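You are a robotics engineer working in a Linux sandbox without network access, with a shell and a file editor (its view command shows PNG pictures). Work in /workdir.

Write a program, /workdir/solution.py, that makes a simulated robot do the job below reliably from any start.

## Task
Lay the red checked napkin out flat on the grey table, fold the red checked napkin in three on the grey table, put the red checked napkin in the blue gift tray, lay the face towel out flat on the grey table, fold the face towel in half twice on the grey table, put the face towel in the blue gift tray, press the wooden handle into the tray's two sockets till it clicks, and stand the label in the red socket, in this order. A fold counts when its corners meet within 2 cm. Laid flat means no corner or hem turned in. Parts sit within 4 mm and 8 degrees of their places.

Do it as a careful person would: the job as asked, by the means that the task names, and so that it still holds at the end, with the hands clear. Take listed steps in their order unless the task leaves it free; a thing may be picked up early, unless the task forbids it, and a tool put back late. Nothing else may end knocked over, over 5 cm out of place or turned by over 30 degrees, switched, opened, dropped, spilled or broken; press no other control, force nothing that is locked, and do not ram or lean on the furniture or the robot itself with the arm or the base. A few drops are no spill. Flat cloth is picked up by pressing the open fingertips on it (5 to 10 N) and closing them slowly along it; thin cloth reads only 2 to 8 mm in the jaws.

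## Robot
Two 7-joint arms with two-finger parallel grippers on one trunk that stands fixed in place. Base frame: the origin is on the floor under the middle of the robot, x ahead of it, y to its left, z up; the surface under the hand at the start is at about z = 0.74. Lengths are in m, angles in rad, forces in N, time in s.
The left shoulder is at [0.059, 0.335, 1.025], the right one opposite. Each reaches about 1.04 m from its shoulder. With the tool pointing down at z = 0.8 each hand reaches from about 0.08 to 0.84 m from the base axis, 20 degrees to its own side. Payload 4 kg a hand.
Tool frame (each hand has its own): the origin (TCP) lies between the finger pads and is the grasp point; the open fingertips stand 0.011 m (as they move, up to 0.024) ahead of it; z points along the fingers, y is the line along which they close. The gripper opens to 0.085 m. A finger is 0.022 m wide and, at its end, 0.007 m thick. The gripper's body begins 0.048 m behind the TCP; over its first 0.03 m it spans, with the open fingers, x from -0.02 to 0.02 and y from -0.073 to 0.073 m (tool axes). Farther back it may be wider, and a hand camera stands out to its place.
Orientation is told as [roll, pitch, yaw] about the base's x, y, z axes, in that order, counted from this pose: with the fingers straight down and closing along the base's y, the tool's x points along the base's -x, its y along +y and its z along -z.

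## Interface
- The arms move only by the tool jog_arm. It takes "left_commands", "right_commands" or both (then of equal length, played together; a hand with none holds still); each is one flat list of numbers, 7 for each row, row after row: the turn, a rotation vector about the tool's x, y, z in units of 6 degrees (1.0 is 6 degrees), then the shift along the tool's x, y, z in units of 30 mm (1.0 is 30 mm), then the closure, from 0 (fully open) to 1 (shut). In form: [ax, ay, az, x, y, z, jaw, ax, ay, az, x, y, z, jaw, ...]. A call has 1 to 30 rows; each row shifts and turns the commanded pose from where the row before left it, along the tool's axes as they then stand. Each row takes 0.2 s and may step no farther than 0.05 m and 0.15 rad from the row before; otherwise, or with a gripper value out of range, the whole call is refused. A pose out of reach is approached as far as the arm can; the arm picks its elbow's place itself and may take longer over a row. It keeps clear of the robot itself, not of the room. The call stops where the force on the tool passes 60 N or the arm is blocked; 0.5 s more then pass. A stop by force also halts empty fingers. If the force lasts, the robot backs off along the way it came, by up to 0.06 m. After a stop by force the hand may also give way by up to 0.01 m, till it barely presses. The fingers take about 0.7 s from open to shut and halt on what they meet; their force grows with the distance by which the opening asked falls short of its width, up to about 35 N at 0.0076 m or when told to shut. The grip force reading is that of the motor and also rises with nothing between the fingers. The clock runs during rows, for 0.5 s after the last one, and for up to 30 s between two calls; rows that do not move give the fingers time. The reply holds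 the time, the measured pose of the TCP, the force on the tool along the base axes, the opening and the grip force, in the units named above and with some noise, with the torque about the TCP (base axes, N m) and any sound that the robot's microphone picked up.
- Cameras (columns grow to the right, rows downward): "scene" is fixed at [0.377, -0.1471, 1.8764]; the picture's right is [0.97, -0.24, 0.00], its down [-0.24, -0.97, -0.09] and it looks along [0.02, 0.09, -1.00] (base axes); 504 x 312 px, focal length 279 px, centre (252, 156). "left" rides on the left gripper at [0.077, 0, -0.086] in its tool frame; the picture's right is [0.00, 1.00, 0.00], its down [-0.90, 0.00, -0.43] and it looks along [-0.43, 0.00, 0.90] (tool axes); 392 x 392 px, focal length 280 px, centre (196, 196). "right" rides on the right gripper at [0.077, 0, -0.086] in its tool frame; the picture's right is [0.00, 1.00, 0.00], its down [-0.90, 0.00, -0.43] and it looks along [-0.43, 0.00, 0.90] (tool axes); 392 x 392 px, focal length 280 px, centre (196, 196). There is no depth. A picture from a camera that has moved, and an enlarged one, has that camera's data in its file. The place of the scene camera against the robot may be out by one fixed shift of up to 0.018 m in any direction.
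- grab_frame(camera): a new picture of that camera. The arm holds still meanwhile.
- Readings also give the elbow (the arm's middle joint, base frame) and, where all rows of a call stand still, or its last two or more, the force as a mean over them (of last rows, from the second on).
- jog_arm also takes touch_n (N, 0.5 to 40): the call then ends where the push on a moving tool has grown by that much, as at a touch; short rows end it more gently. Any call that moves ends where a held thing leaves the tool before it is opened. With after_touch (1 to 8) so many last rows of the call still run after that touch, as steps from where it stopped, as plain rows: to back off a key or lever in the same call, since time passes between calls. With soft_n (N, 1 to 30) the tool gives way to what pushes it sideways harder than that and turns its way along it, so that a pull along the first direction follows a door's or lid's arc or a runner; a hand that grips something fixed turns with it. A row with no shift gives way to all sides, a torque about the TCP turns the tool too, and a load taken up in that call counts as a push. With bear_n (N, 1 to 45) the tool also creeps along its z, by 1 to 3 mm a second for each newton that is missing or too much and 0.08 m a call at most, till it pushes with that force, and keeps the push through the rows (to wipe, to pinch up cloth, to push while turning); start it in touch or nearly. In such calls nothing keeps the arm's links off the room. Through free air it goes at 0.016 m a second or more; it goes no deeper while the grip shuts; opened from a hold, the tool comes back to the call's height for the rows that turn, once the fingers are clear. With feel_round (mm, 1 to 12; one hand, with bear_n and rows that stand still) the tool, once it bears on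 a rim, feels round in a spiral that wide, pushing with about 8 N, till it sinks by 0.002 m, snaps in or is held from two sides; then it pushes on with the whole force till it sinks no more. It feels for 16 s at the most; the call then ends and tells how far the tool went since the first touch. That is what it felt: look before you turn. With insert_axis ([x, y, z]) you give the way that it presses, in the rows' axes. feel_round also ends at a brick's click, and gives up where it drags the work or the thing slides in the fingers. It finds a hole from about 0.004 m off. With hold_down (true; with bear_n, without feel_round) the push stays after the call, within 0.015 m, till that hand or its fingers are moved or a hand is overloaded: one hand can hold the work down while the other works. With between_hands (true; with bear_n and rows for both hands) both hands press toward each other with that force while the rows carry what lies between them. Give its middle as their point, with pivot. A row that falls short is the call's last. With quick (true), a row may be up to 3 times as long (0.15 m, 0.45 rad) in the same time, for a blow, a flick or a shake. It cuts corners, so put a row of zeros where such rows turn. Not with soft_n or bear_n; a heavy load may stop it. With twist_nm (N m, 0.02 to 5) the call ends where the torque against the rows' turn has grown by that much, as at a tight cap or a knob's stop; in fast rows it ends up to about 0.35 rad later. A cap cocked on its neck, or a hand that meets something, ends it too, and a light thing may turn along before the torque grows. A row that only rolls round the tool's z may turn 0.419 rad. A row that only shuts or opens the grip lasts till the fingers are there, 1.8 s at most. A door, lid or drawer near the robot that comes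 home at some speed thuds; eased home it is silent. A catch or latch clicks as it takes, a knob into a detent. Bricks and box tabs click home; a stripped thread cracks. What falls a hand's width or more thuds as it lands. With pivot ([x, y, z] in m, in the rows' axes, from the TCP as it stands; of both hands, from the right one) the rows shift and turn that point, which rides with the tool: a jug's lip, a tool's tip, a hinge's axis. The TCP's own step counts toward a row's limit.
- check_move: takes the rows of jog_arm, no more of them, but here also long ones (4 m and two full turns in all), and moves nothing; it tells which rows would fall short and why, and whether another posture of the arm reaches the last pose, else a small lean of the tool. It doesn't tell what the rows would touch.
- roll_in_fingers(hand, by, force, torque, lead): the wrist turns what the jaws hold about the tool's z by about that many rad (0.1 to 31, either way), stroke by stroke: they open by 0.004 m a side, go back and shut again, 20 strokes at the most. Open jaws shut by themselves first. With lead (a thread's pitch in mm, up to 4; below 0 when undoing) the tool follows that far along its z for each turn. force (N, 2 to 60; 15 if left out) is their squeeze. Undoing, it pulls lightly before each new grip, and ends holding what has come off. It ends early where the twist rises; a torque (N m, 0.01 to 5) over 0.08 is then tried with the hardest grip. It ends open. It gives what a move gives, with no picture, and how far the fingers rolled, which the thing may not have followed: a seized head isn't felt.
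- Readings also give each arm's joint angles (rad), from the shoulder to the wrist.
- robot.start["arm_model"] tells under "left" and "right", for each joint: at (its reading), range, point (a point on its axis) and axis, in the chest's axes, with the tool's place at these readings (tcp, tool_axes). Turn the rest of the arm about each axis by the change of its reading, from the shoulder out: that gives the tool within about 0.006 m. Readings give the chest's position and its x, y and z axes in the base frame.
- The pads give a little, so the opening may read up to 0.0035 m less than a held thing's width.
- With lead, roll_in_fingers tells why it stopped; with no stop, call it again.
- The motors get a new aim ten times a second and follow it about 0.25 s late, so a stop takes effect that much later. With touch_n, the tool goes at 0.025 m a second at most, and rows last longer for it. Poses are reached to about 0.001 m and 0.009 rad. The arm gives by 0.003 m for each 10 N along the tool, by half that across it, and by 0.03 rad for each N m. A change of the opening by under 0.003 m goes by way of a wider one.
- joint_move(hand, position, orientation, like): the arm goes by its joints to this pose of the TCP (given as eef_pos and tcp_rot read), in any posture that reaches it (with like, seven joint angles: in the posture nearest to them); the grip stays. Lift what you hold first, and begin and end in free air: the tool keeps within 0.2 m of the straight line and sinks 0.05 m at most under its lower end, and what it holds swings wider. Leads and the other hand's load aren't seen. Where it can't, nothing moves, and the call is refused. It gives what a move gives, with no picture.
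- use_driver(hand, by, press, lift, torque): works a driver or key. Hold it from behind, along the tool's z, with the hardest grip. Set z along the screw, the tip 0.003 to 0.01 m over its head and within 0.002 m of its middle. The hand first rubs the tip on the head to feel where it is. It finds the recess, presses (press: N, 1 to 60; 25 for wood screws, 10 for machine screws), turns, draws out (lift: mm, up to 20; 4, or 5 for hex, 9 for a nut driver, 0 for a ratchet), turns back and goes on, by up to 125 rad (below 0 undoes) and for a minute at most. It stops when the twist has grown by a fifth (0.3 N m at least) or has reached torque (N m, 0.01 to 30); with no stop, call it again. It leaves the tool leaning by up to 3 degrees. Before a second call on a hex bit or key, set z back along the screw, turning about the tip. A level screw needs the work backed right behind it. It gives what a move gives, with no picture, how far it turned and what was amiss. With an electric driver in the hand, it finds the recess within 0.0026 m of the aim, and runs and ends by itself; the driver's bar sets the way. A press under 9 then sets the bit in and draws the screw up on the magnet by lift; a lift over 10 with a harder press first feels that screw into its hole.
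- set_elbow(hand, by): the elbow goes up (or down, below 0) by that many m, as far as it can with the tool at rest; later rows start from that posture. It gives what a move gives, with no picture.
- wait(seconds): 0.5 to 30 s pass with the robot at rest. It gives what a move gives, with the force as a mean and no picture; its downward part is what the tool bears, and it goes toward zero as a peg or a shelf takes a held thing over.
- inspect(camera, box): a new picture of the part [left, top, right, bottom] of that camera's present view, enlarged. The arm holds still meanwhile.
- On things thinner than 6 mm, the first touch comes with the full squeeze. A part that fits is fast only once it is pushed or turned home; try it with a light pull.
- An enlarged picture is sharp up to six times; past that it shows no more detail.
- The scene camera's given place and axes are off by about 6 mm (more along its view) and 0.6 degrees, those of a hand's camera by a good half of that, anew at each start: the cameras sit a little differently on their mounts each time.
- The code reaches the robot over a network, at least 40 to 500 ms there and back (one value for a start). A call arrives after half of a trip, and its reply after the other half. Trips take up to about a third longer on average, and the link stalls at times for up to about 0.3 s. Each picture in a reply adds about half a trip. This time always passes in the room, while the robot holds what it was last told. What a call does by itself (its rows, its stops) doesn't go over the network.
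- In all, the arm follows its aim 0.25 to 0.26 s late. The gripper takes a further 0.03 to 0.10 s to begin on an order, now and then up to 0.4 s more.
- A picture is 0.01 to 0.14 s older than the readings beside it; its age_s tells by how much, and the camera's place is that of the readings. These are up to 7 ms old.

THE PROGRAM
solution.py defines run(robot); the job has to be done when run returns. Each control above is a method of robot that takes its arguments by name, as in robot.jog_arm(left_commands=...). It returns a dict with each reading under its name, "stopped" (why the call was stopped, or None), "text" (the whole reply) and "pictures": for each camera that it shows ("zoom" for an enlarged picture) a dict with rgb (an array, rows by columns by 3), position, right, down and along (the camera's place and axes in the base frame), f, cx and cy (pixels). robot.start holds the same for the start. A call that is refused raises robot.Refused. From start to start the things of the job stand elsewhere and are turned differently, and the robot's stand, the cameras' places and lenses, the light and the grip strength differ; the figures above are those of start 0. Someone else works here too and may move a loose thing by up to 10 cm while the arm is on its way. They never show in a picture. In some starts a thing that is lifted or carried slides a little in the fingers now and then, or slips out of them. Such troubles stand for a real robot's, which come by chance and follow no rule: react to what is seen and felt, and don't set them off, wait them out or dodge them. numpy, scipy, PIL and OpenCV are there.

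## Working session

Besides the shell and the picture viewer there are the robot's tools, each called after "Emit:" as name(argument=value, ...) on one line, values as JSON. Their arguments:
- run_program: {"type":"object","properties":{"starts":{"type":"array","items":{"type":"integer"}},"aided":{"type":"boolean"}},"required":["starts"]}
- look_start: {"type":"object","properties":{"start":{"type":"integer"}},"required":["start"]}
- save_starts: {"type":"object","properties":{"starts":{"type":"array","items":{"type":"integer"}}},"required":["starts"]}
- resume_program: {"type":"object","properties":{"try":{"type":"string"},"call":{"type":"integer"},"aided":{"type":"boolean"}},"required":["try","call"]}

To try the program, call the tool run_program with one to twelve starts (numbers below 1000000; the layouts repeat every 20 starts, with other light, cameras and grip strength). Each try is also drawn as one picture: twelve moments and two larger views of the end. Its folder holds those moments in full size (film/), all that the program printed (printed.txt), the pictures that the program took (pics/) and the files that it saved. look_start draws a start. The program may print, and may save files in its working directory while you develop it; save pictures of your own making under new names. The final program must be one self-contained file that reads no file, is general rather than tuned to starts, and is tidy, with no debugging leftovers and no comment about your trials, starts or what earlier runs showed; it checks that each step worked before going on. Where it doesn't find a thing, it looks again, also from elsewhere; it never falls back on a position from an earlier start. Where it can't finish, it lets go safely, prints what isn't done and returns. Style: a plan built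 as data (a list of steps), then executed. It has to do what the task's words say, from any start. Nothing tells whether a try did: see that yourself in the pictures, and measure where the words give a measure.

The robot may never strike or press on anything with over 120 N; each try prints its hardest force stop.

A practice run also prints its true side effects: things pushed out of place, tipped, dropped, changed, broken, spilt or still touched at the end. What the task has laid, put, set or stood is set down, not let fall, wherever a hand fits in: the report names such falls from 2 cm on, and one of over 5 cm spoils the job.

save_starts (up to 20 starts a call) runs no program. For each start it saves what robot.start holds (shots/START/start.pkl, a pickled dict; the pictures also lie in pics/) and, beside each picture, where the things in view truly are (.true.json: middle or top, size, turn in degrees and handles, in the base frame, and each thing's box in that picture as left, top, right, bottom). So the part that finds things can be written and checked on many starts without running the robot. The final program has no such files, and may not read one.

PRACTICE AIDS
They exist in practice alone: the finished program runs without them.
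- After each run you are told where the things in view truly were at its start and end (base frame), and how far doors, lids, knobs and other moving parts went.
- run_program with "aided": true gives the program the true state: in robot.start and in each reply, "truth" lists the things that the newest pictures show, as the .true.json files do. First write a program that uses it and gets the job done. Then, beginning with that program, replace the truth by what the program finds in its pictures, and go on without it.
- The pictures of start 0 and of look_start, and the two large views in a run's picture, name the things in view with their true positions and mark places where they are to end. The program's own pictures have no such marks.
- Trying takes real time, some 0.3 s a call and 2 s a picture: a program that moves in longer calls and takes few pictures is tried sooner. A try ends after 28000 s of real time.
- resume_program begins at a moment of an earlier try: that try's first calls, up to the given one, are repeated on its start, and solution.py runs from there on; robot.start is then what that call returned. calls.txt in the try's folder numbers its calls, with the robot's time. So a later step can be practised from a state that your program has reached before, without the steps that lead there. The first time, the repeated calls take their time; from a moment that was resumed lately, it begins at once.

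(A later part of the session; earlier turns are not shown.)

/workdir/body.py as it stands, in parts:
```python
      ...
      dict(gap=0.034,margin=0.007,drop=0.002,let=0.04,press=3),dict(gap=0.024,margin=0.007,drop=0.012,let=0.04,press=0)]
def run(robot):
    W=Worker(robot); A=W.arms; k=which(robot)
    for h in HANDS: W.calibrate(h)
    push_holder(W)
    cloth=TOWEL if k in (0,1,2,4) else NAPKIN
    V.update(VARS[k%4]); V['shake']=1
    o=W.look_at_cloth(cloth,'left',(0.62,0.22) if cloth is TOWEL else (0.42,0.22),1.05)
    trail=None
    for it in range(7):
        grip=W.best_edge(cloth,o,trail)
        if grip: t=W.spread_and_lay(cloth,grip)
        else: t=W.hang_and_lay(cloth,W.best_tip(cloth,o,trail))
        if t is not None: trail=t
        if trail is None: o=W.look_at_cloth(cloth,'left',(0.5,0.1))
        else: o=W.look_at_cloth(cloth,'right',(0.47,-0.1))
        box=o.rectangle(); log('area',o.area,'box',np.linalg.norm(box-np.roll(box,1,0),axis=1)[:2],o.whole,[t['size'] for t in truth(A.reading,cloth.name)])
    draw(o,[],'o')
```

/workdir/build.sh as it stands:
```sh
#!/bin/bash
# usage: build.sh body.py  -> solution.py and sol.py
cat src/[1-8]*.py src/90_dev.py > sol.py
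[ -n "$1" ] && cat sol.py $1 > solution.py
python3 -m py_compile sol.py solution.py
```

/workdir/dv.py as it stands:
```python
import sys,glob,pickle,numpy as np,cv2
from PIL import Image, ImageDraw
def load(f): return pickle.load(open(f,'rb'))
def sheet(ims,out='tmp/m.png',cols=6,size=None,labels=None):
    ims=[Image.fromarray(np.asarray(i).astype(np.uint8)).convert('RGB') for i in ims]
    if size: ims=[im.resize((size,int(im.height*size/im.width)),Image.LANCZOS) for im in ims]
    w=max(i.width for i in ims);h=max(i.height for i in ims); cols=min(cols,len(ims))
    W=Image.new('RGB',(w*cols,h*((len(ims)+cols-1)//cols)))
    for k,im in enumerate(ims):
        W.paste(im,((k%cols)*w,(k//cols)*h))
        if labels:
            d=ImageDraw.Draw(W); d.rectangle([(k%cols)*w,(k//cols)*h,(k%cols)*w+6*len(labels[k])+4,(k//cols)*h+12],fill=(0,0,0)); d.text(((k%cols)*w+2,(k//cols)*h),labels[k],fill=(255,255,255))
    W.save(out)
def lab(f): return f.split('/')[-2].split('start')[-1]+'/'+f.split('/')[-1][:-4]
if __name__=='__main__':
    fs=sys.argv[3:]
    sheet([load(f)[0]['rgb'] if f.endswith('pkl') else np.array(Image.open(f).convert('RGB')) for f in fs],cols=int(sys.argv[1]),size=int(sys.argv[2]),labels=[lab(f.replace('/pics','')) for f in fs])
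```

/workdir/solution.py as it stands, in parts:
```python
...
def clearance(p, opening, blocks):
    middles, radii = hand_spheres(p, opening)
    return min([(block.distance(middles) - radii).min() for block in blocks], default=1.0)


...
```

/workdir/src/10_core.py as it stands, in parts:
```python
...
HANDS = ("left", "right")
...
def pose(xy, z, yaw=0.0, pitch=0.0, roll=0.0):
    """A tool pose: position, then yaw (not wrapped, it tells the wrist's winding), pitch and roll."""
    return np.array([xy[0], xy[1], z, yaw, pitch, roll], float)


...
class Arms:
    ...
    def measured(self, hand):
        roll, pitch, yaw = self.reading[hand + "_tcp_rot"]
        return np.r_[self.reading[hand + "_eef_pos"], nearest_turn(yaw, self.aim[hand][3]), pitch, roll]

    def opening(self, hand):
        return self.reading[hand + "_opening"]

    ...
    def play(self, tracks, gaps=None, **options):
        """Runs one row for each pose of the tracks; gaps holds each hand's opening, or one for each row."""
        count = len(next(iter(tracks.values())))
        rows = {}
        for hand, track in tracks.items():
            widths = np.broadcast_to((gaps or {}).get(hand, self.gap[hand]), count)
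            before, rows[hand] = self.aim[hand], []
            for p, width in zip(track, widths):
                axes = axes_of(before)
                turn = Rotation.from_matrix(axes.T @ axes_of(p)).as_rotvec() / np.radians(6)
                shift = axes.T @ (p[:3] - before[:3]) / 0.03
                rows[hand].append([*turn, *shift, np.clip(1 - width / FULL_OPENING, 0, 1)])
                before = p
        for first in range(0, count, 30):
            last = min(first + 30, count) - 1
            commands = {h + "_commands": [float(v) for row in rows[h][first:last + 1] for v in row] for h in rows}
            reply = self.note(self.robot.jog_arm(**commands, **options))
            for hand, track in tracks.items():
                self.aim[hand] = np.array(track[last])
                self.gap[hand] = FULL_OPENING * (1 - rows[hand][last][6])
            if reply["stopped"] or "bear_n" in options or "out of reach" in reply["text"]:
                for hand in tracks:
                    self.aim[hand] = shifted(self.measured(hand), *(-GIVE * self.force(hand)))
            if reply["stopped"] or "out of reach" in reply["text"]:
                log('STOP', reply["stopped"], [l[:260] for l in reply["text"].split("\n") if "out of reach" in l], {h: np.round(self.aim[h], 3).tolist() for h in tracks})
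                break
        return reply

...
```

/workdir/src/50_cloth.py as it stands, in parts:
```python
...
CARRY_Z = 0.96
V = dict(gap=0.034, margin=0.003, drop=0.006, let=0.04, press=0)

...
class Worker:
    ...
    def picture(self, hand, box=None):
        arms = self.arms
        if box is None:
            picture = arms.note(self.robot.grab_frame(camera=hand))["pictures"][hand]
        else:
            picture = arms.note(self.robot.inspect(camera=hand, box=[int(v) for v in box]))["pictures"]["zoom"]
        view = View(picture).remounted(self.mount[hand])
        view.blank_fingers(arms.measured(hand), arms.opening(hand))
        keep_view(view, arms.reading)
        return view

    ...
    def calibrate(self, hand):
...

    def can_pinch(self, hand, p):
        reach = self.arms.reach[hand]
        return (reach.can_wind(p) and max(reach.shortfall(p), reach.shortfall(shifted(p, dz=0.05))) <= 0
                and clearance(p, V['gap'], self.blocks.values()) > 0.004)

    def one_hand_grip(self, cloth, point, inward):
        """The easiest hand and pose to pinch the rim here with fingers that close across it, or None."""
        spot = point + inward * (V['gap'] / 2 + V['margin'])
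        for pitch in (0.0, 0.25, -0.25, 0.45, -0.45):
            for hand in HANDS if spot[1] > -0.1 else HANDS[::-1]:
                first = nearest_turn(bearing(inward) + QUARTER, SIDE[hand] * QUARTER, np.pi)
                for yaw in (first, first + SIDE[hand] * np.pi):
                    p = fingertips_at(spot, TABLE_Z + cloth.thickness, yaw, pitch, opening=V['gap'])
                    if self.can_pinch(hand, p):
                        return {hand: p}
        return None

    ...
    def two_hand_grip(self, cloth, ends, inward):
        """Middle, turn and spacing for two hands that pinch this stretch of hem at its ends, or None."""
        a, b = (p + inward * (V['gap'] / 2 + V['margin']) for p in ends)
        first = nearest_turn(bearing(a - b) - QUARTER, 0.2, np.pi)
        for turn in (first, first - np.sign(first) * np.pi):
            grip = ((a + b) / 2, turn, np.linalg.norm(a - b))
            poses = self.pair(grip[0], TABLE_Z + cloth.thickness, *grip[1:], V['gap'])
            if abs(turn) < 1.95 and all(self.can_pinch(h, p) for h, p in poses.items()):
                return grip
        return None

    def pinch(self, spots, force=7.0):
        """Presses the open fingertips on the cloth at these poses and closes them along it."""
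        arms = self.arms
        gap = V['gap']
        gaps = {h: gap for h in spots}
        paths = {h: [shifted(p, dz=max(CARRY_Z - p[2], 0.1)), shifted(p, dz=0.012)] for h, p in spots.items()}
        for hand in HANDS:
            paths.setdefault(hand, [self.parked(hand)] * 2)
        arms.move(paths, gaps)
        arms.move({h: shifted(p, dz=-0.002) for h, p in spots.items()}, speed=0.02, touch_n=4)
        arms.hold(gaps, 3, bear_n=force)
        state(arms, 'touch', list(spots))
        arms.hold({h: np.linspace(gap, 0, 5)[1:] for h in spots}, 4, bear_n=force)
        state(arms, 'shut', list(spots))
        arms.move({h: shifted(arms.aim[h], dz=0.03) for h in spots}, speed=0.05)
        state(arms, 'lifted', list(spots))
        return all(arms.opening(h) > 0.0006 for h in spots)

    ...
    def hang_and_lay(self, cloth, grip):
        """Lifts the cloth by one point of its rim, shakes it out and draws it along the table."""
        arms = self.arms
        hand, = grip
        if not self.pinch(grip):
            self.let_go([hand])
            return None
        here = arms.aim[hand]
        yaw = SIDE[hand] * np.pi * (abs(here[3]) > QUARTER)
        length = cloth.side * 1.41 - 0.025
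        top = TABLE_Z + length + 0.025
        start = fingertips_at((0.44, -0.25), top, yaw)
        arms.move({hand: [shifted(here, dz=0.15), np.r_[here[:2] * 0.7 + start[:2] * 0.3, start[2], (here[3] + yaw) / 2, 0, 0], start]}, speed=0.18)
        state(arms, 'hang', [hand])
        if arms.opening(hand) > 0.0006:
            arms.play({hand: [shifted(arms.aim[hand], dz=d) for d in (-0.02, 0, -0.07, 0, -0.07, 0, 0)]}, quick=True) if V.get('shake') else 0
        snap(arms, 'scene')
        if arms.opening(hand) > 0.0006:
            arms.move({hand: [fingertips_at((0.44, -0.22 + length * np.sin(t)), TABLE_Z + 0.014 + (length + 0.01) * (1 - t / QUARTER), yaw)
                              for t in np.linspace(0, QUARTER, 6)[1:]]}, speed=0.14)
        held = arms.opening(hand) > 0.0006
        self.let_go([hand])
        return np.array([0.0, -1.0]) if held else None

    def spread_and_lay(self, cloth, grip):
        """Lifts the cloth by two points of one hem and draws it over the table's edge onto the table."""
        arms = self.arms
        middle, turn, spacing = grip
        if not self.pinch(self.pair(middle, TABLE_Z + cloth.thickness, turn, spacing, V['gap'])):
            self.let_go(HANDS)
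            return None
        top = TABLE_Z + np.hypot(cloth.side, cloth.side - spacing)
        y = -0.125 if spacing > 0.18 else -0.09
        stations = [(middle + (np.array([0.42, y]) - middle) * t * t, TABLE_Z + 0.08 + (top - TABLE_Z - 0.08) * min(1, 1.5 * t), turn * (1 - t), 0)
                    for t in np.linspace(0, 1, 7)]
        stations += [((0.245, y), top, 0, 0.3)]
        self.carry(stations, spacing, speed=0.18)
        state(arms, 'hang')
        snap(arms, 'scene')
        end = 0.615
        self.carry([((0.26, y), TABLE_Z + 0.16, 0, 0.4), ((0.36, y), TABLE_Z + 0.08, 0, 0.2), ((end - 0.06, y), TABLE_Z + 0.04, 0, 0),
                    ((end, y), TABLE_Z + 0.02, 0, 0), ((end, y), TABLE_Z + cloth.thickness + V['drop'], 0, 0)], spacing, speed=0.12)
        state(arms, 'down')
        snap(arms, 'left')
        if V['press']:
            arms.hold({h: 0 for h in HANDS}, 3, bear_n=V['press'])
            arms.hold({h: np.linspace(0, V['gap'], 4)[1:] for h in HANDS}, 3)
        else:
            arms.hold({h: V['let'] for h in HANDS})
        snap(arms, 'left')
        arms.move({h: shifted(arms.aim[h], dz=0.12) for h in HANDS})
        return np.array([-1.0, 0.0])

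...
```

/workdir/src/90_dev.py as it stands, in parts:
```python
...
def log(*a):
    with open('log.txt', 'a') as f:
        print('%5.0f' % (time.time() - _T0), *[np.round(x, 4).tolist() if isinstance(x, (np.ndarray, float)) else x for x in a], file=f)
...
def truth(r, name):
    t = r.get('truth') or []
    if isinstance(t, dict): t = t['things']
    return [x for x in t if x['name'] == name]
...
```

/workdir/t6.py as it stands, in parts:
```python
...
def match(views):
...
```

```bash
cd /workdir; for s in 0 1 2 3 4 5 6 7 8 9 10 11; do echo "== $s $(grep -E 'shut|lifted|hang' runs/012_start$s/log.txt | sed -E 's/.*(shut|lifted|hang).*open ([0-9.]*).*/\1 \2/' | tr '\n' ' ') $(grep calib runs/012_start$s/log.txt | cut -c12-22 | tr '\n' ' ')"; grep STOP runs/012_start$s/log.txt | grep -v "touch" | cut -c1-330; done; python3 dv.py 8 230 runs/012_start{0,1,2,3,4,5,6,7,8,9,10,11}/o_*.png
```

```text
== 0   193 STOP stopped in row 5 (left hand): the force on the tool changed by as much as was asked; the commanded pose now lies on the row's line, as far along as the tool got [] {'left': [0.715, 0.125, 0.767, 0.361, 0.0, 0.002]} shut 0.003 lifted 0.0023 hang 0.0022   1871 1051   1301 704 [ 
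  193 STOP stopped in row 5 (left hand): the force on the tool changed by as much as was asked; the commanded pose now lies on the row's line, as far along as the tool got [] {'left': [0.715, 0.125, 0.767, 0.361, 0.0, 0.002]}
== 1   191 STOP stopped in row 5 (left hand): the force on the tool changed by as much as was asked; the commanded pose now lies on the row's line, as far along as the tool got [] {'left': [0.718, 0.116, 0.77, 0.415, 0.0, 0.004]} shut 0.0017 lifted 0.0017 hang 0.0   2203 1140   1022 672 [ 
  191 STOP stopped in row 5 (left hand): the force on the tool changed by as much as was asked; the commanded pose now lies on the row's line, as far along as the tool got [] {'left': [0.718, 0.116, 0.77, 0.415, 0.0, 0.004]}
  224 STOP stopped in row 11 (left hand): the held thing left the tool; the commanded pose is now the measured one [] {'left': [0.667, 0.049, 1.085, 0.286, -0.148, -0.131]}
== 2   210 STOP stopped in row 5 (left hand): the force on the tool changed by as much as was asked; the commanded pose now lies on the row's line, as far along as the tool got [] {'left': [0.716, 0.125, 0.769, 0.405, -0.002, 0.002]} shut 0.0025 lifted 0.0025 hang 0.0001   2713 1319   2597 1438  
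  210 STOP stopped in row 5 (left hand): the force on the tool changed by as much as was asked; the commanded pose now lies on the row's line, as far along as the tool got [] {'left': [0.716, 0.125, 0.769, 0.405, -0.002, 0.002]}
  252 STOP stopped in row 5 (left hand): the held thing left the tool; the commanded pose is now the measured one [] {'left': [0.713, 0.13, 0.888, 0.409, 0.021, 0.012]}
== 3   195 STOP stopped in row 4 (left hand): the force on the tool changed by as much as was asked; the commanded pose now lies on the row's line, as far along as the tool got [] {'left': [0.38, 0.251, 0.77, 0.619, 0.0, -0.005]} shut 0.0016 lifted 0.0016 hang 0.0016   1766 710 [  926 531 [0 
  195 STOP stopped in row 4 (left hand): the force on the tool changed by as much as was asked; the commanded pose now lies on the row's line, as far along as the tool got [] {'left': [0.38, 0.251, 0.77, 0.619, 0.0, -0.005]}
== 4   201 STOP stopped in row 5 (left hand): the force on the tool changed by as much as was asked; the commanded pose now lies on the row's line, as far along as the tool got [] {'left': [0.539, 0.146, 0.769, 2.196, 0.001, -0.002]} shut 0.0046 lifted 0.0046 hang 0.0046   1804 864 [  946 582 [1 
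  201 STOP stopped in row 5 (left hand): the force on the tool changed by as much as was asked; the commanded pose now lies on the row's line, as far along as the tool got [] {'left': [0.539, 0.146, 0.769, 2.196, 0.001, -0.002]}
== 5   222 STOP stopped in row 5 (left hand): the force on the tool changed by as much as was asked; the commanded pose now lies on the row's line, as far along as the tool got [] {'left': [0.493, 0.291, 0.767, 2.252, 0.0, 0.0]} shut 0.0 lifted 0.0   3834 2193   2326 1390  
  222 STOP stopped in row 5 (left hand): the force on the tool changed by as much as was asked; the commanded pose now lies on the row's line, as far along as the tool got [] {'left': [0.493, 0.291, 0.767, 2.252, 0.0, 0.0]}
  249 STOP stopped in row 3 (left hand): the held thing left the tool; the commanded pose is now the measured one [] {'left': [0.494, 0.29, 0.77, 2.251, 0.002, -0.005]}
== 6   214 STOP stopped in row 4 (left hand): the force on the tool changed by as much as was asked; the commanded pose now lies on the row's line, as far along as the tool got [] {'left': [0.377, 0.246, 0.767, 0.708, 0.0, 0.004]} shut 0.0025 lifted 0.0016 hang 0.0016   1555 1380   3518 2280  
  214 STOP stopped in row 4 (left hand): the force on the tool changed by as much as was asked; the commanded pose now lies on the row's line, as far along as the tool got [] {'left': [0.377, 0.246, 0.767, 0.708, 0.0, 0.004]}
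== 7   207 STOP stopped in row 5 (left hand): the force on the tool changed by as much as was asked; the commanded pose now lies on the row's line, as far along as the tool got [] {'left': [0.439, 0.304, 0.765, 2.817, 0.002, 0.002]} shut 0.002 lifted 0.002 hang 0.002   1490 1142   3351 1824  
  207 STOP stopped in row 5 (left hand): the force on the tool changed by as much as was asked; the commanded pose now lies on the row's line, as far along as the tool got [] {'left': [0.439, 0.304, 0.765, 2.817, 0.002, 0.002]}
== 8   203 STOP stopped in row 4 (left hand): the force on the tool changed by as much as was asked; the commanded pose now lies on the row's line, as far along as the tool got [] {'left': [0.367, 0.251, 0.769, 0.712, 0.002, -0.001]} shut 0.002 lifted 0.002 hang 0.002   2035 1267   1296 864 [ 
  203 STOP stopped in row 4 (left hand): the force on the tool changed by as much as was asked; the commanded pose now lies on the row's line, as far along as the tool got [] {'left': [0.367, 0.251, 0.769, 0.712, 0.002, -0.001]}
== 9   195 STOP stopped in row 4 (left hand): the force on the tool changed by as much as was asked; the commanded pose now lies on the row's line, as far along as the tool got [] {'left': [0.37, 0.25, 0.77, 0.742, 0.002, -0.003]} shut 0.0 lifted 0.0   1156 811 [  873 481 [3 
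  195 STOP stopped in row 4 (left hand): the force on the tool changed by as much as was asked; the commanded pose now lies on the row's line, as far along as the tool got [] {'left': [0.37, 0.25, 0.77, 0.742, 0.002, -0.003]}
== 10   199 STOP stopped in row 4 (left hand): the force on the tool changed by as much as was asked; the commanded pose now lies on the row's line, as far along as the tool got [] {'left': [0.362, 0.194, 0.768, 1.965, -0.002, 0.0]} shut 0.0034 lifted 0.0034 hang 0.0031   1509 865 [  1139 583 [ 
  199 STOP stopped in row 4 (left hand): the force on the tool changed by as much as was asked; the commanded pose now lies on the row's line, as far along as the tool got [] {'left': [0.362, 0.194, 0.768, 1.965, -0.002, 0.0]}
== 11   206 STOP stopped in row 4 (left hand): the force on the tool changed by as much as was asked; the commanded pose now lies on the row's line, as far along as the tool got [] {'left': [0.369, 0.253, 0.769, 0.723, -0.003, -0.002]} shut 0.0016 lifted 0.0016 hang 0.0012   2073 1074   2150 1250  
  206 STOP stopped in row 4 (left hand): the force on the tool changed by as much as was asked; the commanded pose now lies on the row's line, as far along as the tool got [] {'left': [0.369, 0.253, 0.769, 0.723, -0.003, -0.002]}
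```

```bash
cd /workdir && python3 - <<'EOF'
import pickle,ast,numpy as np,os
C={}
for s in range(12):
    L=[ast.literal_eval(l[l.index('['):]) for l in open(f'runs/012_start{s}/log.txt') if 'calib' in l]
    st=pickle.load(open(f'shots/{s}/start.pkl','rb'))
    C[s]=(np.array(st['pictures']['scene']['position']),np.array(L)/1000); print(s,st['pictures']['scene']['position'],np.round(L,1).tolist())
pickle.dump(C,open('calib.pkl','wb'))
s=open('src/90_dev.py').read()
s+='''
def cached_calibration(W):
    import os
    C = pickle.load(open('/workdir/calib.pkl', 'rb')) if os.path.exists('/workdir/calib.pkl') else {}
    for k, (p, e) in C.items():
        if np.allclose(p, W.robot.start['pictures']['scene']['position'], atol=2e-4):
            W.mount = dict(left=e[0], right=e[1]); log('cached', k); return
    for h in HANDS: W.calibrate(h)
def guarded(f):
    def run(robot):
        try: f(robot)
        except Exception:
            import traceback; t = traceback.format_exc(); log(t); print('CRASH', t.strip().split('\\n')[-1][:100])
    return run
'''
open('src/90_dev.py','w').write(s)
s=open('src/10_core.py').read()
s=s.replace("""                log('STOP', reply["stopped"],""","""                if 'as much as was asked' not in str(reply["stopped"]): log('STOP', str(reply["stopped"])[:70],""")
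open('src/10_core.py','w').write(s)
s=open('src/50_cloth.py').read()
s=s.replace("V = dict(","TIP_GAP, TIP_MARGIN = 0.05, 0.008\nV = dict(")
s=s.replace("def can_pinch(self, hand, p):","def can_pinch(self, hand, p, gap):").replace("clearance(p, V['gap'], self","clearance(p, gap, self")
s=s.replace("spot = point + inward * (V['gap'] / 2 + V['margin'])","spot = point + inward * (TIP_GAP / 2 + TIP_MARGIN)").replace("yaw, pitch, opening=V['gap'])","yaw, pitch, opening=TIP_GAP)").replace("self.can_pinch(hand, p):","self.can_pinch(hand, p, TIP_GAP):").replace("self.can_pinch(h, p) for","self.can_pinch(h, p, V['gap']) for")
s=s.replace("def pinch(self, spots, force=7.0):","def pinch(self, spots, gap, force=7.0):").replace("        gap = V['gap']\n","")
s=s.replace("self.pinch(grip)","self.pinch(grip, TIP_GAP)").replace("turn, spacing, V['gap'])):","turn, spacing, V['gap']), V['gap']):")
s=s.replace("np.linspace(gap, 0, 5)[1:] for h in spots}, 4,","np.linspace(gap, 0, 7)[1:] for h in spots}, 6,")
open('src/50_cloth.py','w').write(s)
s=open('body.py').read()
s=s.replace("def run(robot):","@guarded\ndef run(robot):").replace("for h in HANDS: W.calibrate(h)","cached_calibration(W)").replace(",[t['size'] for t in truth(A.reading,cloth.name)]","")
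a=s.index('VARS=');b=s.index('@guarded')
s=s[:a]+'''VARS=[dict(gap=0.036,margin=0.004,drop=0.006,let=0.045,press=0),dict(gap=0.05,margin=0.004,drop=0.006,let=0.055,press=0),
      dict(gap=0.036,margin=0.009,drop=0.002,let=0.04,press=3),dict(gap=0.05,margin=0.009,drop=0.012,let=0.055,press=0)]
'''+s[b:]
open('body.py','w').write(s)
EOF
./build.sh body.py
cat > mock.py <<'EOF'
"""Dry run: replays kinematics only, with stored pictures, to catch coding errors."""
import sys,pickle,numpy as np,os,glob,runpy,json
from scipy.spatial.transform import Rotation as R
class Refused(Exception): pass
D=np.diag([-1.,1,-1])
class Mock:
    Refused=Refused
    def __init__(s,k,views):
        s.start=pickle.load(open(f'/workdir/shots/{k}/start.pkl','rb')); s.r={a:b for a,b in s.start.items() if a!='pictures'}
        T=json.load(open(glob.glob(f'/workdir/shots/{k}/pics/*scene.true.json')[0])); s.start['truth']=s.r['truth']=T
        s.views=views; s.n=0; s.k=0
    def rep(s,**k): return dict(s.r,stopped=None,text='',pictures={},**k)
    def jog_arm(s,**k):
        for h in ('left','right'):
            if h+'_commands' not in k: continue
            rows=np.reshape(k[h+'_commands'],(-1,7)); assert 0<len(rows)<=30
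            p=np.array(s.r[h+'_eef_pos']); M=R.from_euler('xyz',s.r[h+'_tcp_rot']).as_matrix()@D; q=3 if k.get('quick') else 1
            for r in rows:
                assert np.linalg.norm(r[3:6])*.03<=.05*q and np.linalg.norm(r[:3])*.10472<=.15*q and 0<=r[6]<=1,(h,r)
                p=p+M@r[3:6]*.03; M=M@R.from_rotvec(r[:3]*.10472).as_matrix()
            s.r[h+'_eef_pos']=p.tolist(); s.r[h+'_tcp_rot']=R.from_matrix(M@D).as_euler('xyz').tolist(); s.r[h+'_opening']=max(0.002,0.0853*(1-r[6]))
        return s.rep()
    def wait(s,**k): return s.rep()
    def grab_frame(s,camera):
        r=s.rep()
        if camera=='scene': r['pictures']={'scene':s.start['pictures']['scene']}; return r
        s.k+=1; r['pictures']={camera:s.pic()}; return r
    def pic(s):
        v=pickle.load(open(s.views[s.k%len(s.views)],'rb'))[0]
        return dict(rgb=v['rgb'],position=v['eye'],right=v['axes'][:,0],down=v['axes'][:,1],along=v['axes'][:,2],f=v['f'],cx=v['centre'][0]+.5,cy=v['centre'][1]+.5)
    def inspect(s,camera,box):
        r=s.rep(); r['pictures']={'zoom':s.pic()}; return r
views=[os.path.abspath(f) for f in sys.argv[2:]]
os.makedirs('/tmp/mock',exist_ok=True); os.chdir('/tmp/mock'); [os.remove(f) for f in glob.glob('*')]
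runpy.run_path('/workdir/solution.py')['run'](Mock(int(sys.argv[1]),views))
EOF
python3 mock.py 3 runs/009_start18/v00[468].pkl runs/009_start12/v00[46].pkl; tail -n 3 /tmp/mock/log.txt | cut -c1-200; grep -c hang /tmp/mock/log.txt;  grep edge /tmp/mock/log.txt
```

```text
0 [ 0.377  -0.1471  1.8764] [[-1.5, -1.7, 1.8, 1.8, 8.2, 3.8], [0.2, -1.1, 2.8, -3.6, 2.6, 3.0]]
1 [0.7014 0.0236 2.1974] [[-0.8, 0.0, -7.1, 0.2, 5.6, -4.9], [2.6, 1.6, -7.7, 0.0, -2.5, 1.8]]
2 [0.6685 0.0952 1.8321] [[-1.1, -0.3, 3.9, 3.2, -0.6, 0.4], [0.2, 0.6, -1.5, -0.4, 2.7, -0.0]]
3 [ 0.8046 -0.3557  2.1413] [[-1.5, -0.7, -0.7, -1.4, 1.7, 0.1], [0.6, -1.3, 8.5, -3.0, -0.9, -1.8]]
4 [ 0.5205 -0.2457  1.8607] [[3.3, 0.9, -0.1, 3.7, 0.1, -7.4], [1.0, -1.4, -1.3, 0.8, 2.4, 0.2]]
5 [ 0.7065 -0.2145  1.8266] [[-2.0, -1.5, 5.1, 1.2, -5.4, -1.4], [0.5, 2.1, 2.6, 2.0, -4.2, 1.6]]
6 [ 0.43   -0.2813  2.2139] [[-2.8, 1.9, -3.8, 0.8, 2.2, 4.3], [-1.2, 2.8, 3.5, 5.8, -3.9, 0.5]]
7 [ 0.6103 -0.3286  1.8269] [[-4.6, 0.8, 6.5, 0.6, -4.5, -2.3], [-1.6, 1.1, -2.9, 1.4, -2.7, 4.2]]
8 [ 0.6088 -0.1689  1.8572] [[-1.7, 3.4, 5.7, -1.8, -1.2, -7.9], [0.2, -2.2, -5.3, -4.9, 4.9, 5.4]]
9 [ 0.4783 -0.0339  1.8775] [[3.0, 0.5, 2.0, 2.8, 2.0, 3.5], [3.7, -3.7, -5.0, 3.6, 2.8, 5.3]]
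10 [ 0.4072 -0.2482  1.8657] [[-1.0, -0.9, 5.9, -2.9, -1.0, 4.6], [0.8, 2.3, 5.5, -0.5, -4.5, -2.4]]
11 [0.5588 0.0481 1.8635] [[-4.9, -2.6, -3.5, 4.8, -4.4, -5.1], [0.1, -0.7, 5.8, 4.7, 1.6, 8.6]]
    3 lifted left t 0.0 p [0.408, -0.095, 0.79, 2.888, 0.0, -0.0] err [0.0, -0.0, -0.0, 0.0, 0.0, 0.0] F [0.0, -0.1, -0.1] open 0.002 q [-0.0, 0.5, -0.6, 1.3, 0.3, 1.4, 2.6]  
    3 hang left t 0.0 p [0.44, -0.25, 1.116, 3.142, 0.172, 0.265] err [0.0, -0.0, -0.0, 0.0, 0.0, 0.0] F [0.0, -0.1, -0.1] open 0.002 q [-0.0, 0.5, -0.6, 1.3, 0.3, 1.4, 2.6]  
    3 area 0.0324 box [0.1366, 0.3341] True
11
    1 edge 0.1625 [0.5496, -0.1637] [0.4051, -0.1809] True
    2 edge 0.1098 [0.4769, -0.1982] [0.4155, -0.133] True
    2 edge 0.1363 [0.4512, -0.0844] [0.5629, -0.0442] True
    2 edge 0.1035 [0.3621, -0.1659] [0.3586, -0.0764] True
```

Emit:
run_program(starts=[0,1,2,3,4,5,6,7,8,9,10,11], aided=true)

```text
start 0: the program ran to its end; ended at 248 s after 109 calls; force stops 0; side effects: none; picture: runs/013_start0/film.png
truly, at the start (base frame, m): red checked napkin middle [0.412, 0.218, 0.767]; grey table top [0.605, -0.1, 0.74], turned -90.0 degrees; blue gift tray top [0.5, -0.415, 0.743], turned -90.0 degrees; face towel middle [0.636, 0.221, 0.76]; label middle [0.584, 0.062, 0.79], turned -76.0 degrees; tray handle middle [0.62, -0.093, 0.819], turned -76.0 degrees; woven table mat middle [0.394, 0.215, 0.741], turned -89.0 degrees; woven table mat middle [0.631, 0.247, 0.741], turned -86.0 degrees; trimmings holder middle [0.617, -0.069, 0.752], turned -76.0 degrees; gift tray middle [0.492, -0.415, 0.769], turned -90.0 degrees
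truly, at the end (base frame, m): red checked napkin middle [0.414, 0.224, 0.764]; grey table top [0.605, -0.1, 0.74], turned -90.0 degrees; blue gift tray top [0.5, -0.415, 0.743], turned -90.0 degrees; face towel middle [0.512, -0.126, 0.743]; label middle [0.76, 0.039, 0.79], turned -90.0 degrees; tray handle middle [0.757, -0.119, 0.818], turned -90.0 degrees; woven table mat middle [0.394, 0.215, 0.741], turned -89.0 degrees; woven table mat middle [0.631, 0.248, 0.741], turned -86.0 degrees

start 1: the program ran to its end; ended at 219 s after 111 calls; force stops 0; side effects: none; picture: runs/013_start1/film.png
truly, at the start (base frame, m): red checked napkin middle [0.41, 0.22, 0.767]; grey table top [0.605, -0.1, 0.74], turned -90.0 degrees; blue gift tray top [0.5, -0.415, 0.743], turned -90.0 degrees; face towel middle [0.636, 0.224, 0.761]; label middle [0.631, 0.026, 0.79], turned -80.0 degrees; tray handle middle [0.655, -0.131, 0.819], turned -80.0 degrees; woven table mat middle [0.403, 0.22, 0.741], turned -96.0 degrees; woven table mat middle [0.625, 0.217, 0.741], turned -93.0 degrees; gift tray middle [0.492, -0.415, 0.769], turned -90.0 degrees; trimmings holder middle [0.654, -0.107, 0.752], turned -80.0 degrees
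truly, at the end (base frame, m): red checked napkin middle [0.407, 0.226, 0.765]; grey table top [0.605, -0.1, 0.74], turned -90.0 degrees; blue gift tray top [0.5, -0.415, 0.743], turned -90.0 degrees; face towel middle [0.525, -0.124, 0.745]; label middle [0.76, 0.027, 0.79], turned -90.0 degrees; tray handle middle [0.757, -0.131, 0.818], turned -90.0 degrees; woven table mat middle [0.403, 0.22, 0.741], turned -96.0 degrees; woven table mat middle [0.625, 0.217, 0.741], turned -93.0 degrees

start 2: the program ran to its end; ended at 267 s after 113 calls; force stops 0; side effects: none; picture: runs/013_start2/film.png
truly, at the start (base frame, m): red checked napkin middle [0.416, 0.217, 0.766]; grey table top [0.605, -0.1, 0.74], turned -90.0 degrees; blue gift tray top [0.5, -0.415, 0.743], turned -90.0 degrees; face towel middle [0.637, 0.221, 0.759]; label middle [0.664, 0.01, 0.79], turned -66.0 degrees; tray handle middle [0.725, -0.136, 0.819], turned -66.0 degrees; gift tray middle [0.492, -0.415, 0.769], turned -90.0 degrees; woven table mat middle [0.387, 0.156, 0.741], turned -88.0 degrees; trimmings holder middle [0.719, -0.113, 0.752], turned -66.0 degrees; woven table mat middle [0.649, 0.163, 0.741], turned -98.0 degrees
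truly, at the end (base frame, m): red checked napkin middle [0.414, 0.226, 0.763]; grey table top [0.605, -0.1, 0.74], turned -90.0 degrees; blue gift tray top [0.5, -0.415, 0.743], turned -90.0 degrees; face towel middle [0.517, -0.126, 0.743]; label middle [0.748, 0.032, 0.79], turned -81.0 degrees; tray handle middle [0.767, -0.125, 0.818], turned -82.0 degrees; woven table mat middle [0.386, 0.156, 0.741], turned -88.0 degrees

start 3: the program ran to its end; ended at 235 s after 109 calls; force stops 0; side effects: none; picture: runs/013_start3/film.png
truly, at the start (base frame, m): red checked napkin middle [0.412, 0.22, 0.768]; grey table top [0.605, -0.1, 0.74], turned -90.0 degrees; blue gift tray top [0.5, -0.415, 0.743], turned -90.0 degrees; face towel middle [0.638, 0.22, 0.76]; label middle [0.722, 0.054, 0.79], turned -98.0 degrees; tray handle middle [0.698, -0.103, 0.819], turned -98.0 degrees; woven table mat middle [0.624, 0.253, 0.741], turned -88.0 degrees; woven table mat middle [0.396, 0.236, 0.741], turned -95.0 degrees; trimmings holder middle [0.704, -0.079, 0.752], turned -98.0 degrees; gift tray middle [0.492, -0.415, 0.769], turned -90.0 degrees
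truly, at the end (base frame, m): red checked napkin middle [0.553, -0.112, 0.746]; grey table top [0.605, -0.1, 0.74], turned -90.0 degrees; blue gift tray top [0.5, -0.415, 0.743], turned -90.0 degrees; face towel middle [0.638, 0.22, 0.76]; label middle [0.762, 0.04, 0.79], turned -90.0 degrees; tray handle middle [0.759, -0.117, 0.818], turned -90.0 degrees; woven table mat middle [0.396, 0.237, 0.741], turned -95.0 degrees; woven table mat middle [0.624, 0.253, 0.741], turned -88.0 degrees

start 4: the program ran to its end; ended at 255 s after 105 calls; force stops 0; side effects: none; picture: runs/013_start4/film.png
truly, at the start (base frame, m): red checked napkin middle [0.412, 0.219, 0.768]; grey table top [0.605, -0.1, 0.74], turned -90.0 degrees; blue gift tray top [0.5, -0.415, 0.743], turned -90.0 degrees; face towel middle [0.636, 0.223, 0.76]; label middle [0.588, 0.031, 0.79], turned -76.0 degrees; tray handle middle [0.623, -0.124, 0.819], turned -76.0 degrees; trimmings holder middle [0.62, -0.1, 0.752], turned -76.0 degrees; gift tray middle [0.492, -0.415, 0.769], turned -90.0 degrees; woven table mat middle [0.398, 0.238, 0.741], turned -82.0 degrees; woven table mat middle [0.648, 0.201, 0.741], turned -81.0 degrees
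truly, at the end (base frame, m): red checked napkin middle [0.621, 0.029, 0.749]; grey table top [0.605, -0.1, 0.74], turned -90.0 degrees; blue gift tray top [0.5, -0.415, 0.743], turned -90.0 degrees; face towel middle [0.515, -0.128, 0.745]; label middle [0.76, 0.032, 0.79], turned -89.0 degrees; tray handle middle [0.758, -0.126, 0.818], turned -90.0 degrees; woven table mat middle [0.399, 0.238, 0.741], turned -82.0 degrees

start 5: the program ran to its end; ended at 254 s after 105 calls; force stops 0; side effects: none; picture: runs/013_start5/film.png
truly, at the start (base frame, m): red checked napkin middle [0.413, 0.225, 0.768]; grey table top [0.605, -0.1, 0.74], turned -90.0 degrees; blue gift tray top [0.5, -0.415, 0.743], turned -90.0 degrees; face towel middle [0.636, 0.222, 0.76]; label middle [0.663, 0.043, 0.79], turned -114.0 degrees; tray handle middle [0.597, -0.102, 0.819], turned -114.0 degrees; trimmings holder middle [0.609, -0.081, 0.752], turned -114.0 degrees; gift tray middle [0.492, -0.415, 0.769], turned -90.0 degrees; woven table mat middle [0.383, 0.155, 0.741], turned -89.0 degrees; woven table mat middle [0.595, 0.257, 0.741], turned -91.0 degrees
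truly, at the end (base frame, m): red checked napkin middle [0.449, 0.017, 0.75]; grey table top [0.605, -0.1, 0.74], turned -90.0 degrees; blue gift tray top [0.5, -0.415, 0.743], turned -90.0 degrees; face towel middle [0.629, 0.215, 0.759]; label middle [0.761, 0.022, 0.79], turned -90.0 degrees; tray handle middle [0.757, -0.136, 0.818], turned -90.0 degrees; woven table mat middle [0.584, 0.248, 0.741], turned -90.0 degrees; woven table mat middle [0.383, 0.154, 0.741], turned -89.0 degrees

start 6: the program ran to its end; ended at 253 s after 113 calls; force stops 0; side effects: none; picture: runs/013_start6/film.png
truly, at the start (base frame, m): red checked napkin middle [0.411, 0.219, 0.767]; grey table top [0.605, -0.1, 0.74], turned -90.0 degrees; blue gift tray top [0.5, -0.415, 0.743], turned -90.0 degrees; face towel middle [0.637, 0.22, 0.759]; label middle [0.555, 0.065, 0.79], turned -82.0 degrees; tray handle middle [0.575, -0.092, 0.819], turned -82.0 degrees; woven table mat middle [0.396, 0.118, 0.741], turned -82.0 degrees; trimmings holder middle [0.575, -0.068, 0.752], turned -82.0 degrees; gift tray middle [0.492, -0.415, 0.769], turned -90.0 degrees; woven table mat middle [0.654, 0.216, 0.741], turned -93.0 degrees
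truly, at the end (base frame, m): red checked napkin middle [0.522, -0.133, 0.743]; grey table top [0.605, -0.1, 0.74], turned -90.0 degrees; blue gift tray top [0.5, -0.415, 0.743], turned -90.0 degrees; face towel middle [0.637, 0.22, 0.759]; label middle [0.759, 0.031, 0.79], turned -89.0 degrees; tray handle middle [0.757, -0.127, 0.818], turned -90.0 degrees; woven table mat middle [0.396, 0.118, 0.741], turned -82.0 degrees

start 7: the program ran to its end; ended at 265 s after 107 calls; force stops 0; side effects: none; picture: runs/013_start7/film.png
truly, at the start (base frame, m): red checked napkin middle [0.401, 0.225, 0.764]; grey table top [0.605, -0.1, 0.74], turned -90.0 degrees; blue gift tray top [0.5, -0.415, 0.743], turned -90.0 degrees; face towel middle [0.636, 0.224, 0.762]; label middle [0.648, 0.065, 0.79], turned -92.0 degrees; tray handle middle [0.638, -0.094, 0.819], turned -92.0 degrees; trimmings holder middle [0.642, -0.07, 0.752], turned -92.0 degrees; woven table mat middle [0.387, 0.127, 0.741], turned -90.0 degrees; gift tray middle [0.492, -0.415, 0.769], turned -90.0 degrees; woven table mat middle [0.651, 0.221, 0.741], turned -98.0 degrees
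truly, at the end (base frame, m): red checked napkin middle [0.624, -0.071, 0.757]; grey table top [0.605, -0.1, 0.74], turned -90.0 degrees; blue gift tray top [0.5, -0.415, 0.743], turned -90.0 degrees; face towel middle [0.636, 0.224, 0.762]; label middle [0.762, 0.034, 0.79], turned -90.0 degrees; tray handle middle [0.758, -0.124, 0.818], turned -90.0 degrees; woven table mat middle [0.388, 0.128, 0.741], turned -90.0 degrees; woven table mat middle [0.651, 0.221, 0.741], turned -98.0 degrees

start 8: the program ran to its end; ended at 235 s after 102 calls; force stops 0; side effects: none; picture: runs/013_start8/film.png
truly, at the start (base frame, m): red checked napkin middle [0.41, 0.219, 0.767]; grey table top [0.605, -0.1, 0.74], turned -90.0 degrees; blue gift tray top [0.5, -0.415, 0.743], turned -90.0 degrees; face towel middle [0.633, 0.223, 0.759]; label middle [0.602, 0.057, 0.79], turned -70.0 degrees; tray handle middle [0.654, -0.093, 0.819], turned -70.0 degrees; woven table mat middle [0.401, 0.2, 0.741], turned -88.0 degrees; gift tray middle [0.492, -0.415, 0.769], turned -90.0 degrees; woven table mat middle [0.661, 0.234, 0.741], turned -92.0 degrees; trimmings holder middle [0.649, -0.069, 0.752], turned -70.0 degrees
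truly, at the end (base frame, m): red checked napkin middle [0.475, 0.014, 0.754]; grey table top [0.605, -0.1, 0.74], turned -90.0 degrees; blue gift tray top [0.5, -0.415, 0.743], turned -90.0 degrees; face towel middle [0.633, 0.223, 0.759]; label middle [0.757, 0.05, 0.79], turned -88.0 degrees; tray handle middle [0.758, -0.108, 0.818], turned -89.0 degrees; woven table mat middle [0.401, 0.2, 0.741], turned -88.0 degrees; woven table mat middle [0.661, 0.234, 0.741], turned -92.0 degrees

start 9: the program ran to its end; ended at 239 s after 107 calls; force stops 0; side effects: none; picture: runs/013_start9/film.png
truly, at the start (base frame, m): red checked napkin middle [0.409, 0.225, 0.765]; grey table top [0.605, -0.1, 0.74], turned -90.0 degrees; blue gift tray top [0.5, -0.415, 0.743], turned -90.0 degrees; face towel middle [0.636, 0.224, 0.762]; label middle [0.52, 0.059, 0.79], turned -75.0 degrees; tray handle middle [0.559, -0.095, 0.819], turned -75.0 degrees; woven table mat middle [0.403, 0.247, 0.741], turned -97.0 degrees; woven table mat middle [0.633, 0.237, 0.741], turned -92.0 degrees; trimmings holder middle [0.556, -0.071, 0.752], turned -75.0 degrees; gift tray middle [0.492, -0.415, 0.769], turned -90.0 degrees; woven caddy middle [0.84, 0.39, 0.795], turned -86.0 degrees
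truly, at the end (base frame, m): red checked napkin middle [0.562, -0.074, 0.752]; grey table top [0.605, -0.1, 0.74], turned -90.0 degrees; blue gift tray top [0.5, -0.415, 0.743], turned -90.0 degrees; face towel middle [0.636, 0.224, 0.762]; label middle [0.76, 0.035, 0.79], turned -90.0 degrees; tray handle middle [0.757, -0.122, 0.818], turned -90.0 degrees; woven table mat middle [0.403, 0.25, 0.741], turned -97.0 degrees; woven table mat middle [0.633, 0.237, 0.741], turned -92.0 degrees

start 10: the program ran to its end; ended at 228 s after 105 calls; force stops 0; side effects: none; picture: runs/013_start10/film.png
truly, at the start (base frame, m): red checked napkin middle [0.405, 0.227, 0.764]; grey table top [0.605, -0.1, 0.74], turned -90.0 degrees; blue gift tray top [0.5, -0.415, 0.743], turned -90.0 degrees; face towel middle [0.636, 0.223, 0.759]; label middle [0.565, 0.017, 0.79], turned -86.0 degrees; tray handle middle [0.572, -0.142, 0.819], turned -86.0 degrees; woven table mat middle [0.389, 0.226, 0.741], turned -94.0 degrees; trimmings holder middle [0.573, -0.117, 0.752], turned -86.0 degrees; woven table mat middle [0.643, 0.23, 0.741], turned -81.0 degrees; gift tray middle [0.492, -0.415, 0.769], turned -90.0 degrees
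truly, at the end (base frame, m): red checked napkin middle [0.405, 0.031, 0.754]; grey table top [0.605, -0.1, 0.74], turned -90.0 degrees; blue gift tray top [0.5, -0.415, 0.743], turned -90.0 degrees; face towel middle [0.636, 0.223, 0.759]; label middle [0.761, 0.023, 0.79], turned -90.0 degrees; tray handle middle [0.758, -0.135, 0.818], turned -90.0 degrees; woven table mat middle [0.389, 0.226, 0.741], turned -93.0 degrees; woven table mat middle [0.643, 0.23, 0.741], turned -81.0 degrees

start 11: the program ran to its end; ended at 236 s after 106 calls; force stops 0; side effects: none; picture: runs/013_start11/film.png
truly, at the start (base frame, m): red checked napkin middle [0.412, 0.22, 0.769]; grey table top [0.605, -0.1, 0.74], turned -90.0 degrees; blue gift tray top [0.5, -0.415, 0.743], turned -90.0 degrees; face towel middle [0.636, 0.224, 0.762]; label middle [0.628, 0.027, 0.79], turned -95.0 degrees; tray handle middle [0.611, -0.131, 0.819], turned -95.0 degrees; woven table mat middle [0.393, 0.189, 0.741], turned -97.0 degrees; gift tray middle [0.492, -0.415, 0.769], turned -90.0 degrees; woven table mat middle [0.618, 0.228, 0.741], turned -86.0 degrees; trimmings holder middle [0.616, -0.107, 0.752], turned -95.0 degrees
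truly, at the end (base frame, m): red checked napkin middle [0.439, 0.063, 0.751]; grey table top [0.605, -0.1, 0.74], turned -90.0 degrees; blue gift tray top [0.5, -0.415, 0.743], turned -90.0 degrees; face towel middle [0.636, 0.224, 0.762]; label middle [0.762, 0.023, 0.79], turned -90.0 degrees; tray handle middle [0.758, -0.135, 0.818], turned -90.0 degrees; woven table mat middle [0.393, 0.19, 0.741], turned -97.0 degrees; woven table mat middle [0.618, 0.228, 0.741], turned -86.0 degrees
```

```bash
cd /workdir; cat > summ.py <<'EOF'
import sys,re,glob
for d in sorted(glob.glob(f'runs/{sys.argv[1]}_start*'),key=lambda d:int(d.split('start')[1])):
    out=[]
    for l in open(d+'/log.txt'):
        m=re.match(r'\s*\d+ (lifted|hang|down) (l|r).*open ([0-9.]*)',l)
        if m: out.append(m[1][0]+m[2]+'%.0f'%(float(m[3])*1e4))
        elif 'STOP' in l: out.append('SLIP' if 'held thing' in l else 'REACH' if 'out of reach' in l else 'STOP')
        elif ' area ' in l: out.append('A%.0f |'%(float(l.split()[2])*1e4))
    print(d.split('start')[1],' '.join(out))
EOF
python3 summ.py 013; grep -h "out of reach" runs/013*/log.txt | grep STOP | cut -c60-380 | head -8; python3 dv.py 8 200 runs/013_start{0,1,2,4,3,5}/o_*.png
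```

```text
0 ll32 hl32 A284 | ll102 hl89 A275 | ll65 hl63 A284 | ll52 lr33 hl52 hr33 dl52 dr33 A427 | ll56 lr69 hl56 hr57 dl34 dr34 A603 | ll34 lr60 hl34 hr35 dl34 dr35 A634 | ll30 lr40 hl30 hr40 dl27 dr40 A652 |
1 ll40 hl34 A361 | ll89 lr28 hl84 hr21 SLIP dl84 dr1 A631 | ll84 lr50 hl52 hr50 dl46 dr46 A651 | ll47 lr86 hl47 hr85 dl47 dr89 A669 | ll46 lr48 hl46 hr48 dl46 dr44 A655 | ll63 lr63 hl63 hr61 dl58 dr46 A664 | ll64 lr43 hl48 hr43 dl48 dr43 A673 |
2 ll44 hl39 A337 | ll65 hl44 A308 | ll75 hl72 A258 | ll70 lr69 hl66 hr62 dl62 dr68 A339 | ll32 lr69 hl29 hr64 dl29 dr44 A300 | ll61 lr61 hl61 hr54 dl63 dr54 A584 | ll60 lr43 hl53 hr39 dl61 dr39 A762 |
3 ll34 hl34 A141 | ll24 hl24 A243 | ll30 lr23 hl30 hr23 dl30 dr23 A292 | ll72 lr24 hl75 hr24 dl75 dr24 A222 | lr20 hr20 A176 | ll21 lr17 hl21 hr17 dl21 dr17 A259 | ll88 lr23 hl75 hr23 dl81 dr23 A445 |
4 ll67 hl62 A327 | ll114 hl112 A302 | ll1 lr37 A309 | ll79 lr65 hl73 hr65 dl73 dr65 A338 | ll44 lr34 hl44 hr34 dl44 dr34 A759 | ll40 lr59 hl40 hr59 dl40 dr40 A719 | ll39 lr41 hl39 hr41 dl39 dr41 A677 |
5 ll20 hl20 A258 | lr20 hr30 A301 | ll22 hl22 A276 | lr19 hr19 A214 | ll20 hl20 A267 | ll23 hl23 A239 | ll18 hl18 A283 |
6 ll35 hl35 A144 | ll36 hl36 A139 | ll24 hl24 A231 | ll21 lr25 hl21 hr25 dl21 dr25 A318 | ll29 lr19 hl29 hr19 dl29 dr19 A308 | ll92 lr21 hl28 hr21 dl29 dr21 A477 | ll18 lr20 hl18 hr20 dl18 dr20 A575 |
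7 ll83 hl83 A197 | ll26 lr32 hl26 hr32 dl26 dr32 A197 | lr25 hr25 A164 | ll27 hl27 A216 | ll28 hl28 A240 | ll22 hl22 A204 | ll29 lr27 hl29 hr22 dl29 dr22 A134 |
8 ll66 hl38 A156 | SLIP ll0 A159 | ll33 hl33 A204 | ll19 hl19 A216 | ll33 hl33 A167 | ll26 lr20 hl26 hr15 dl26 dr15 A196 | ll27 hl27 A310 |
9 ll34 hl34 A177 | ll31 hl31 A224 | ll27 hl27 A193 | ll27 hl27 A235 | ll27 lr24 hl27 hr24 dl27 dr24 A202 | ll26 hl26 A201 | ll23 lr20 hl23 hr20 dl23 dr20 A213 |
10 ll28 hl28 A108 | ll69 hl69 A148 | ll25 hl25 A212 | ll20 hl20 A217 | ll24 hl24 A191 | ll38 hl38 A129 | ll74 hl22 A208 |
11 ll30 hl30 A142 | ll21 hl21 A224 | ll25 lr26 hl25 hr26 dl25 dr26 A220 | ll18 hl18 A328 | lr19 hr19 A248 | ll32 hl32 A253 | ll29 hl29 A229 |
```

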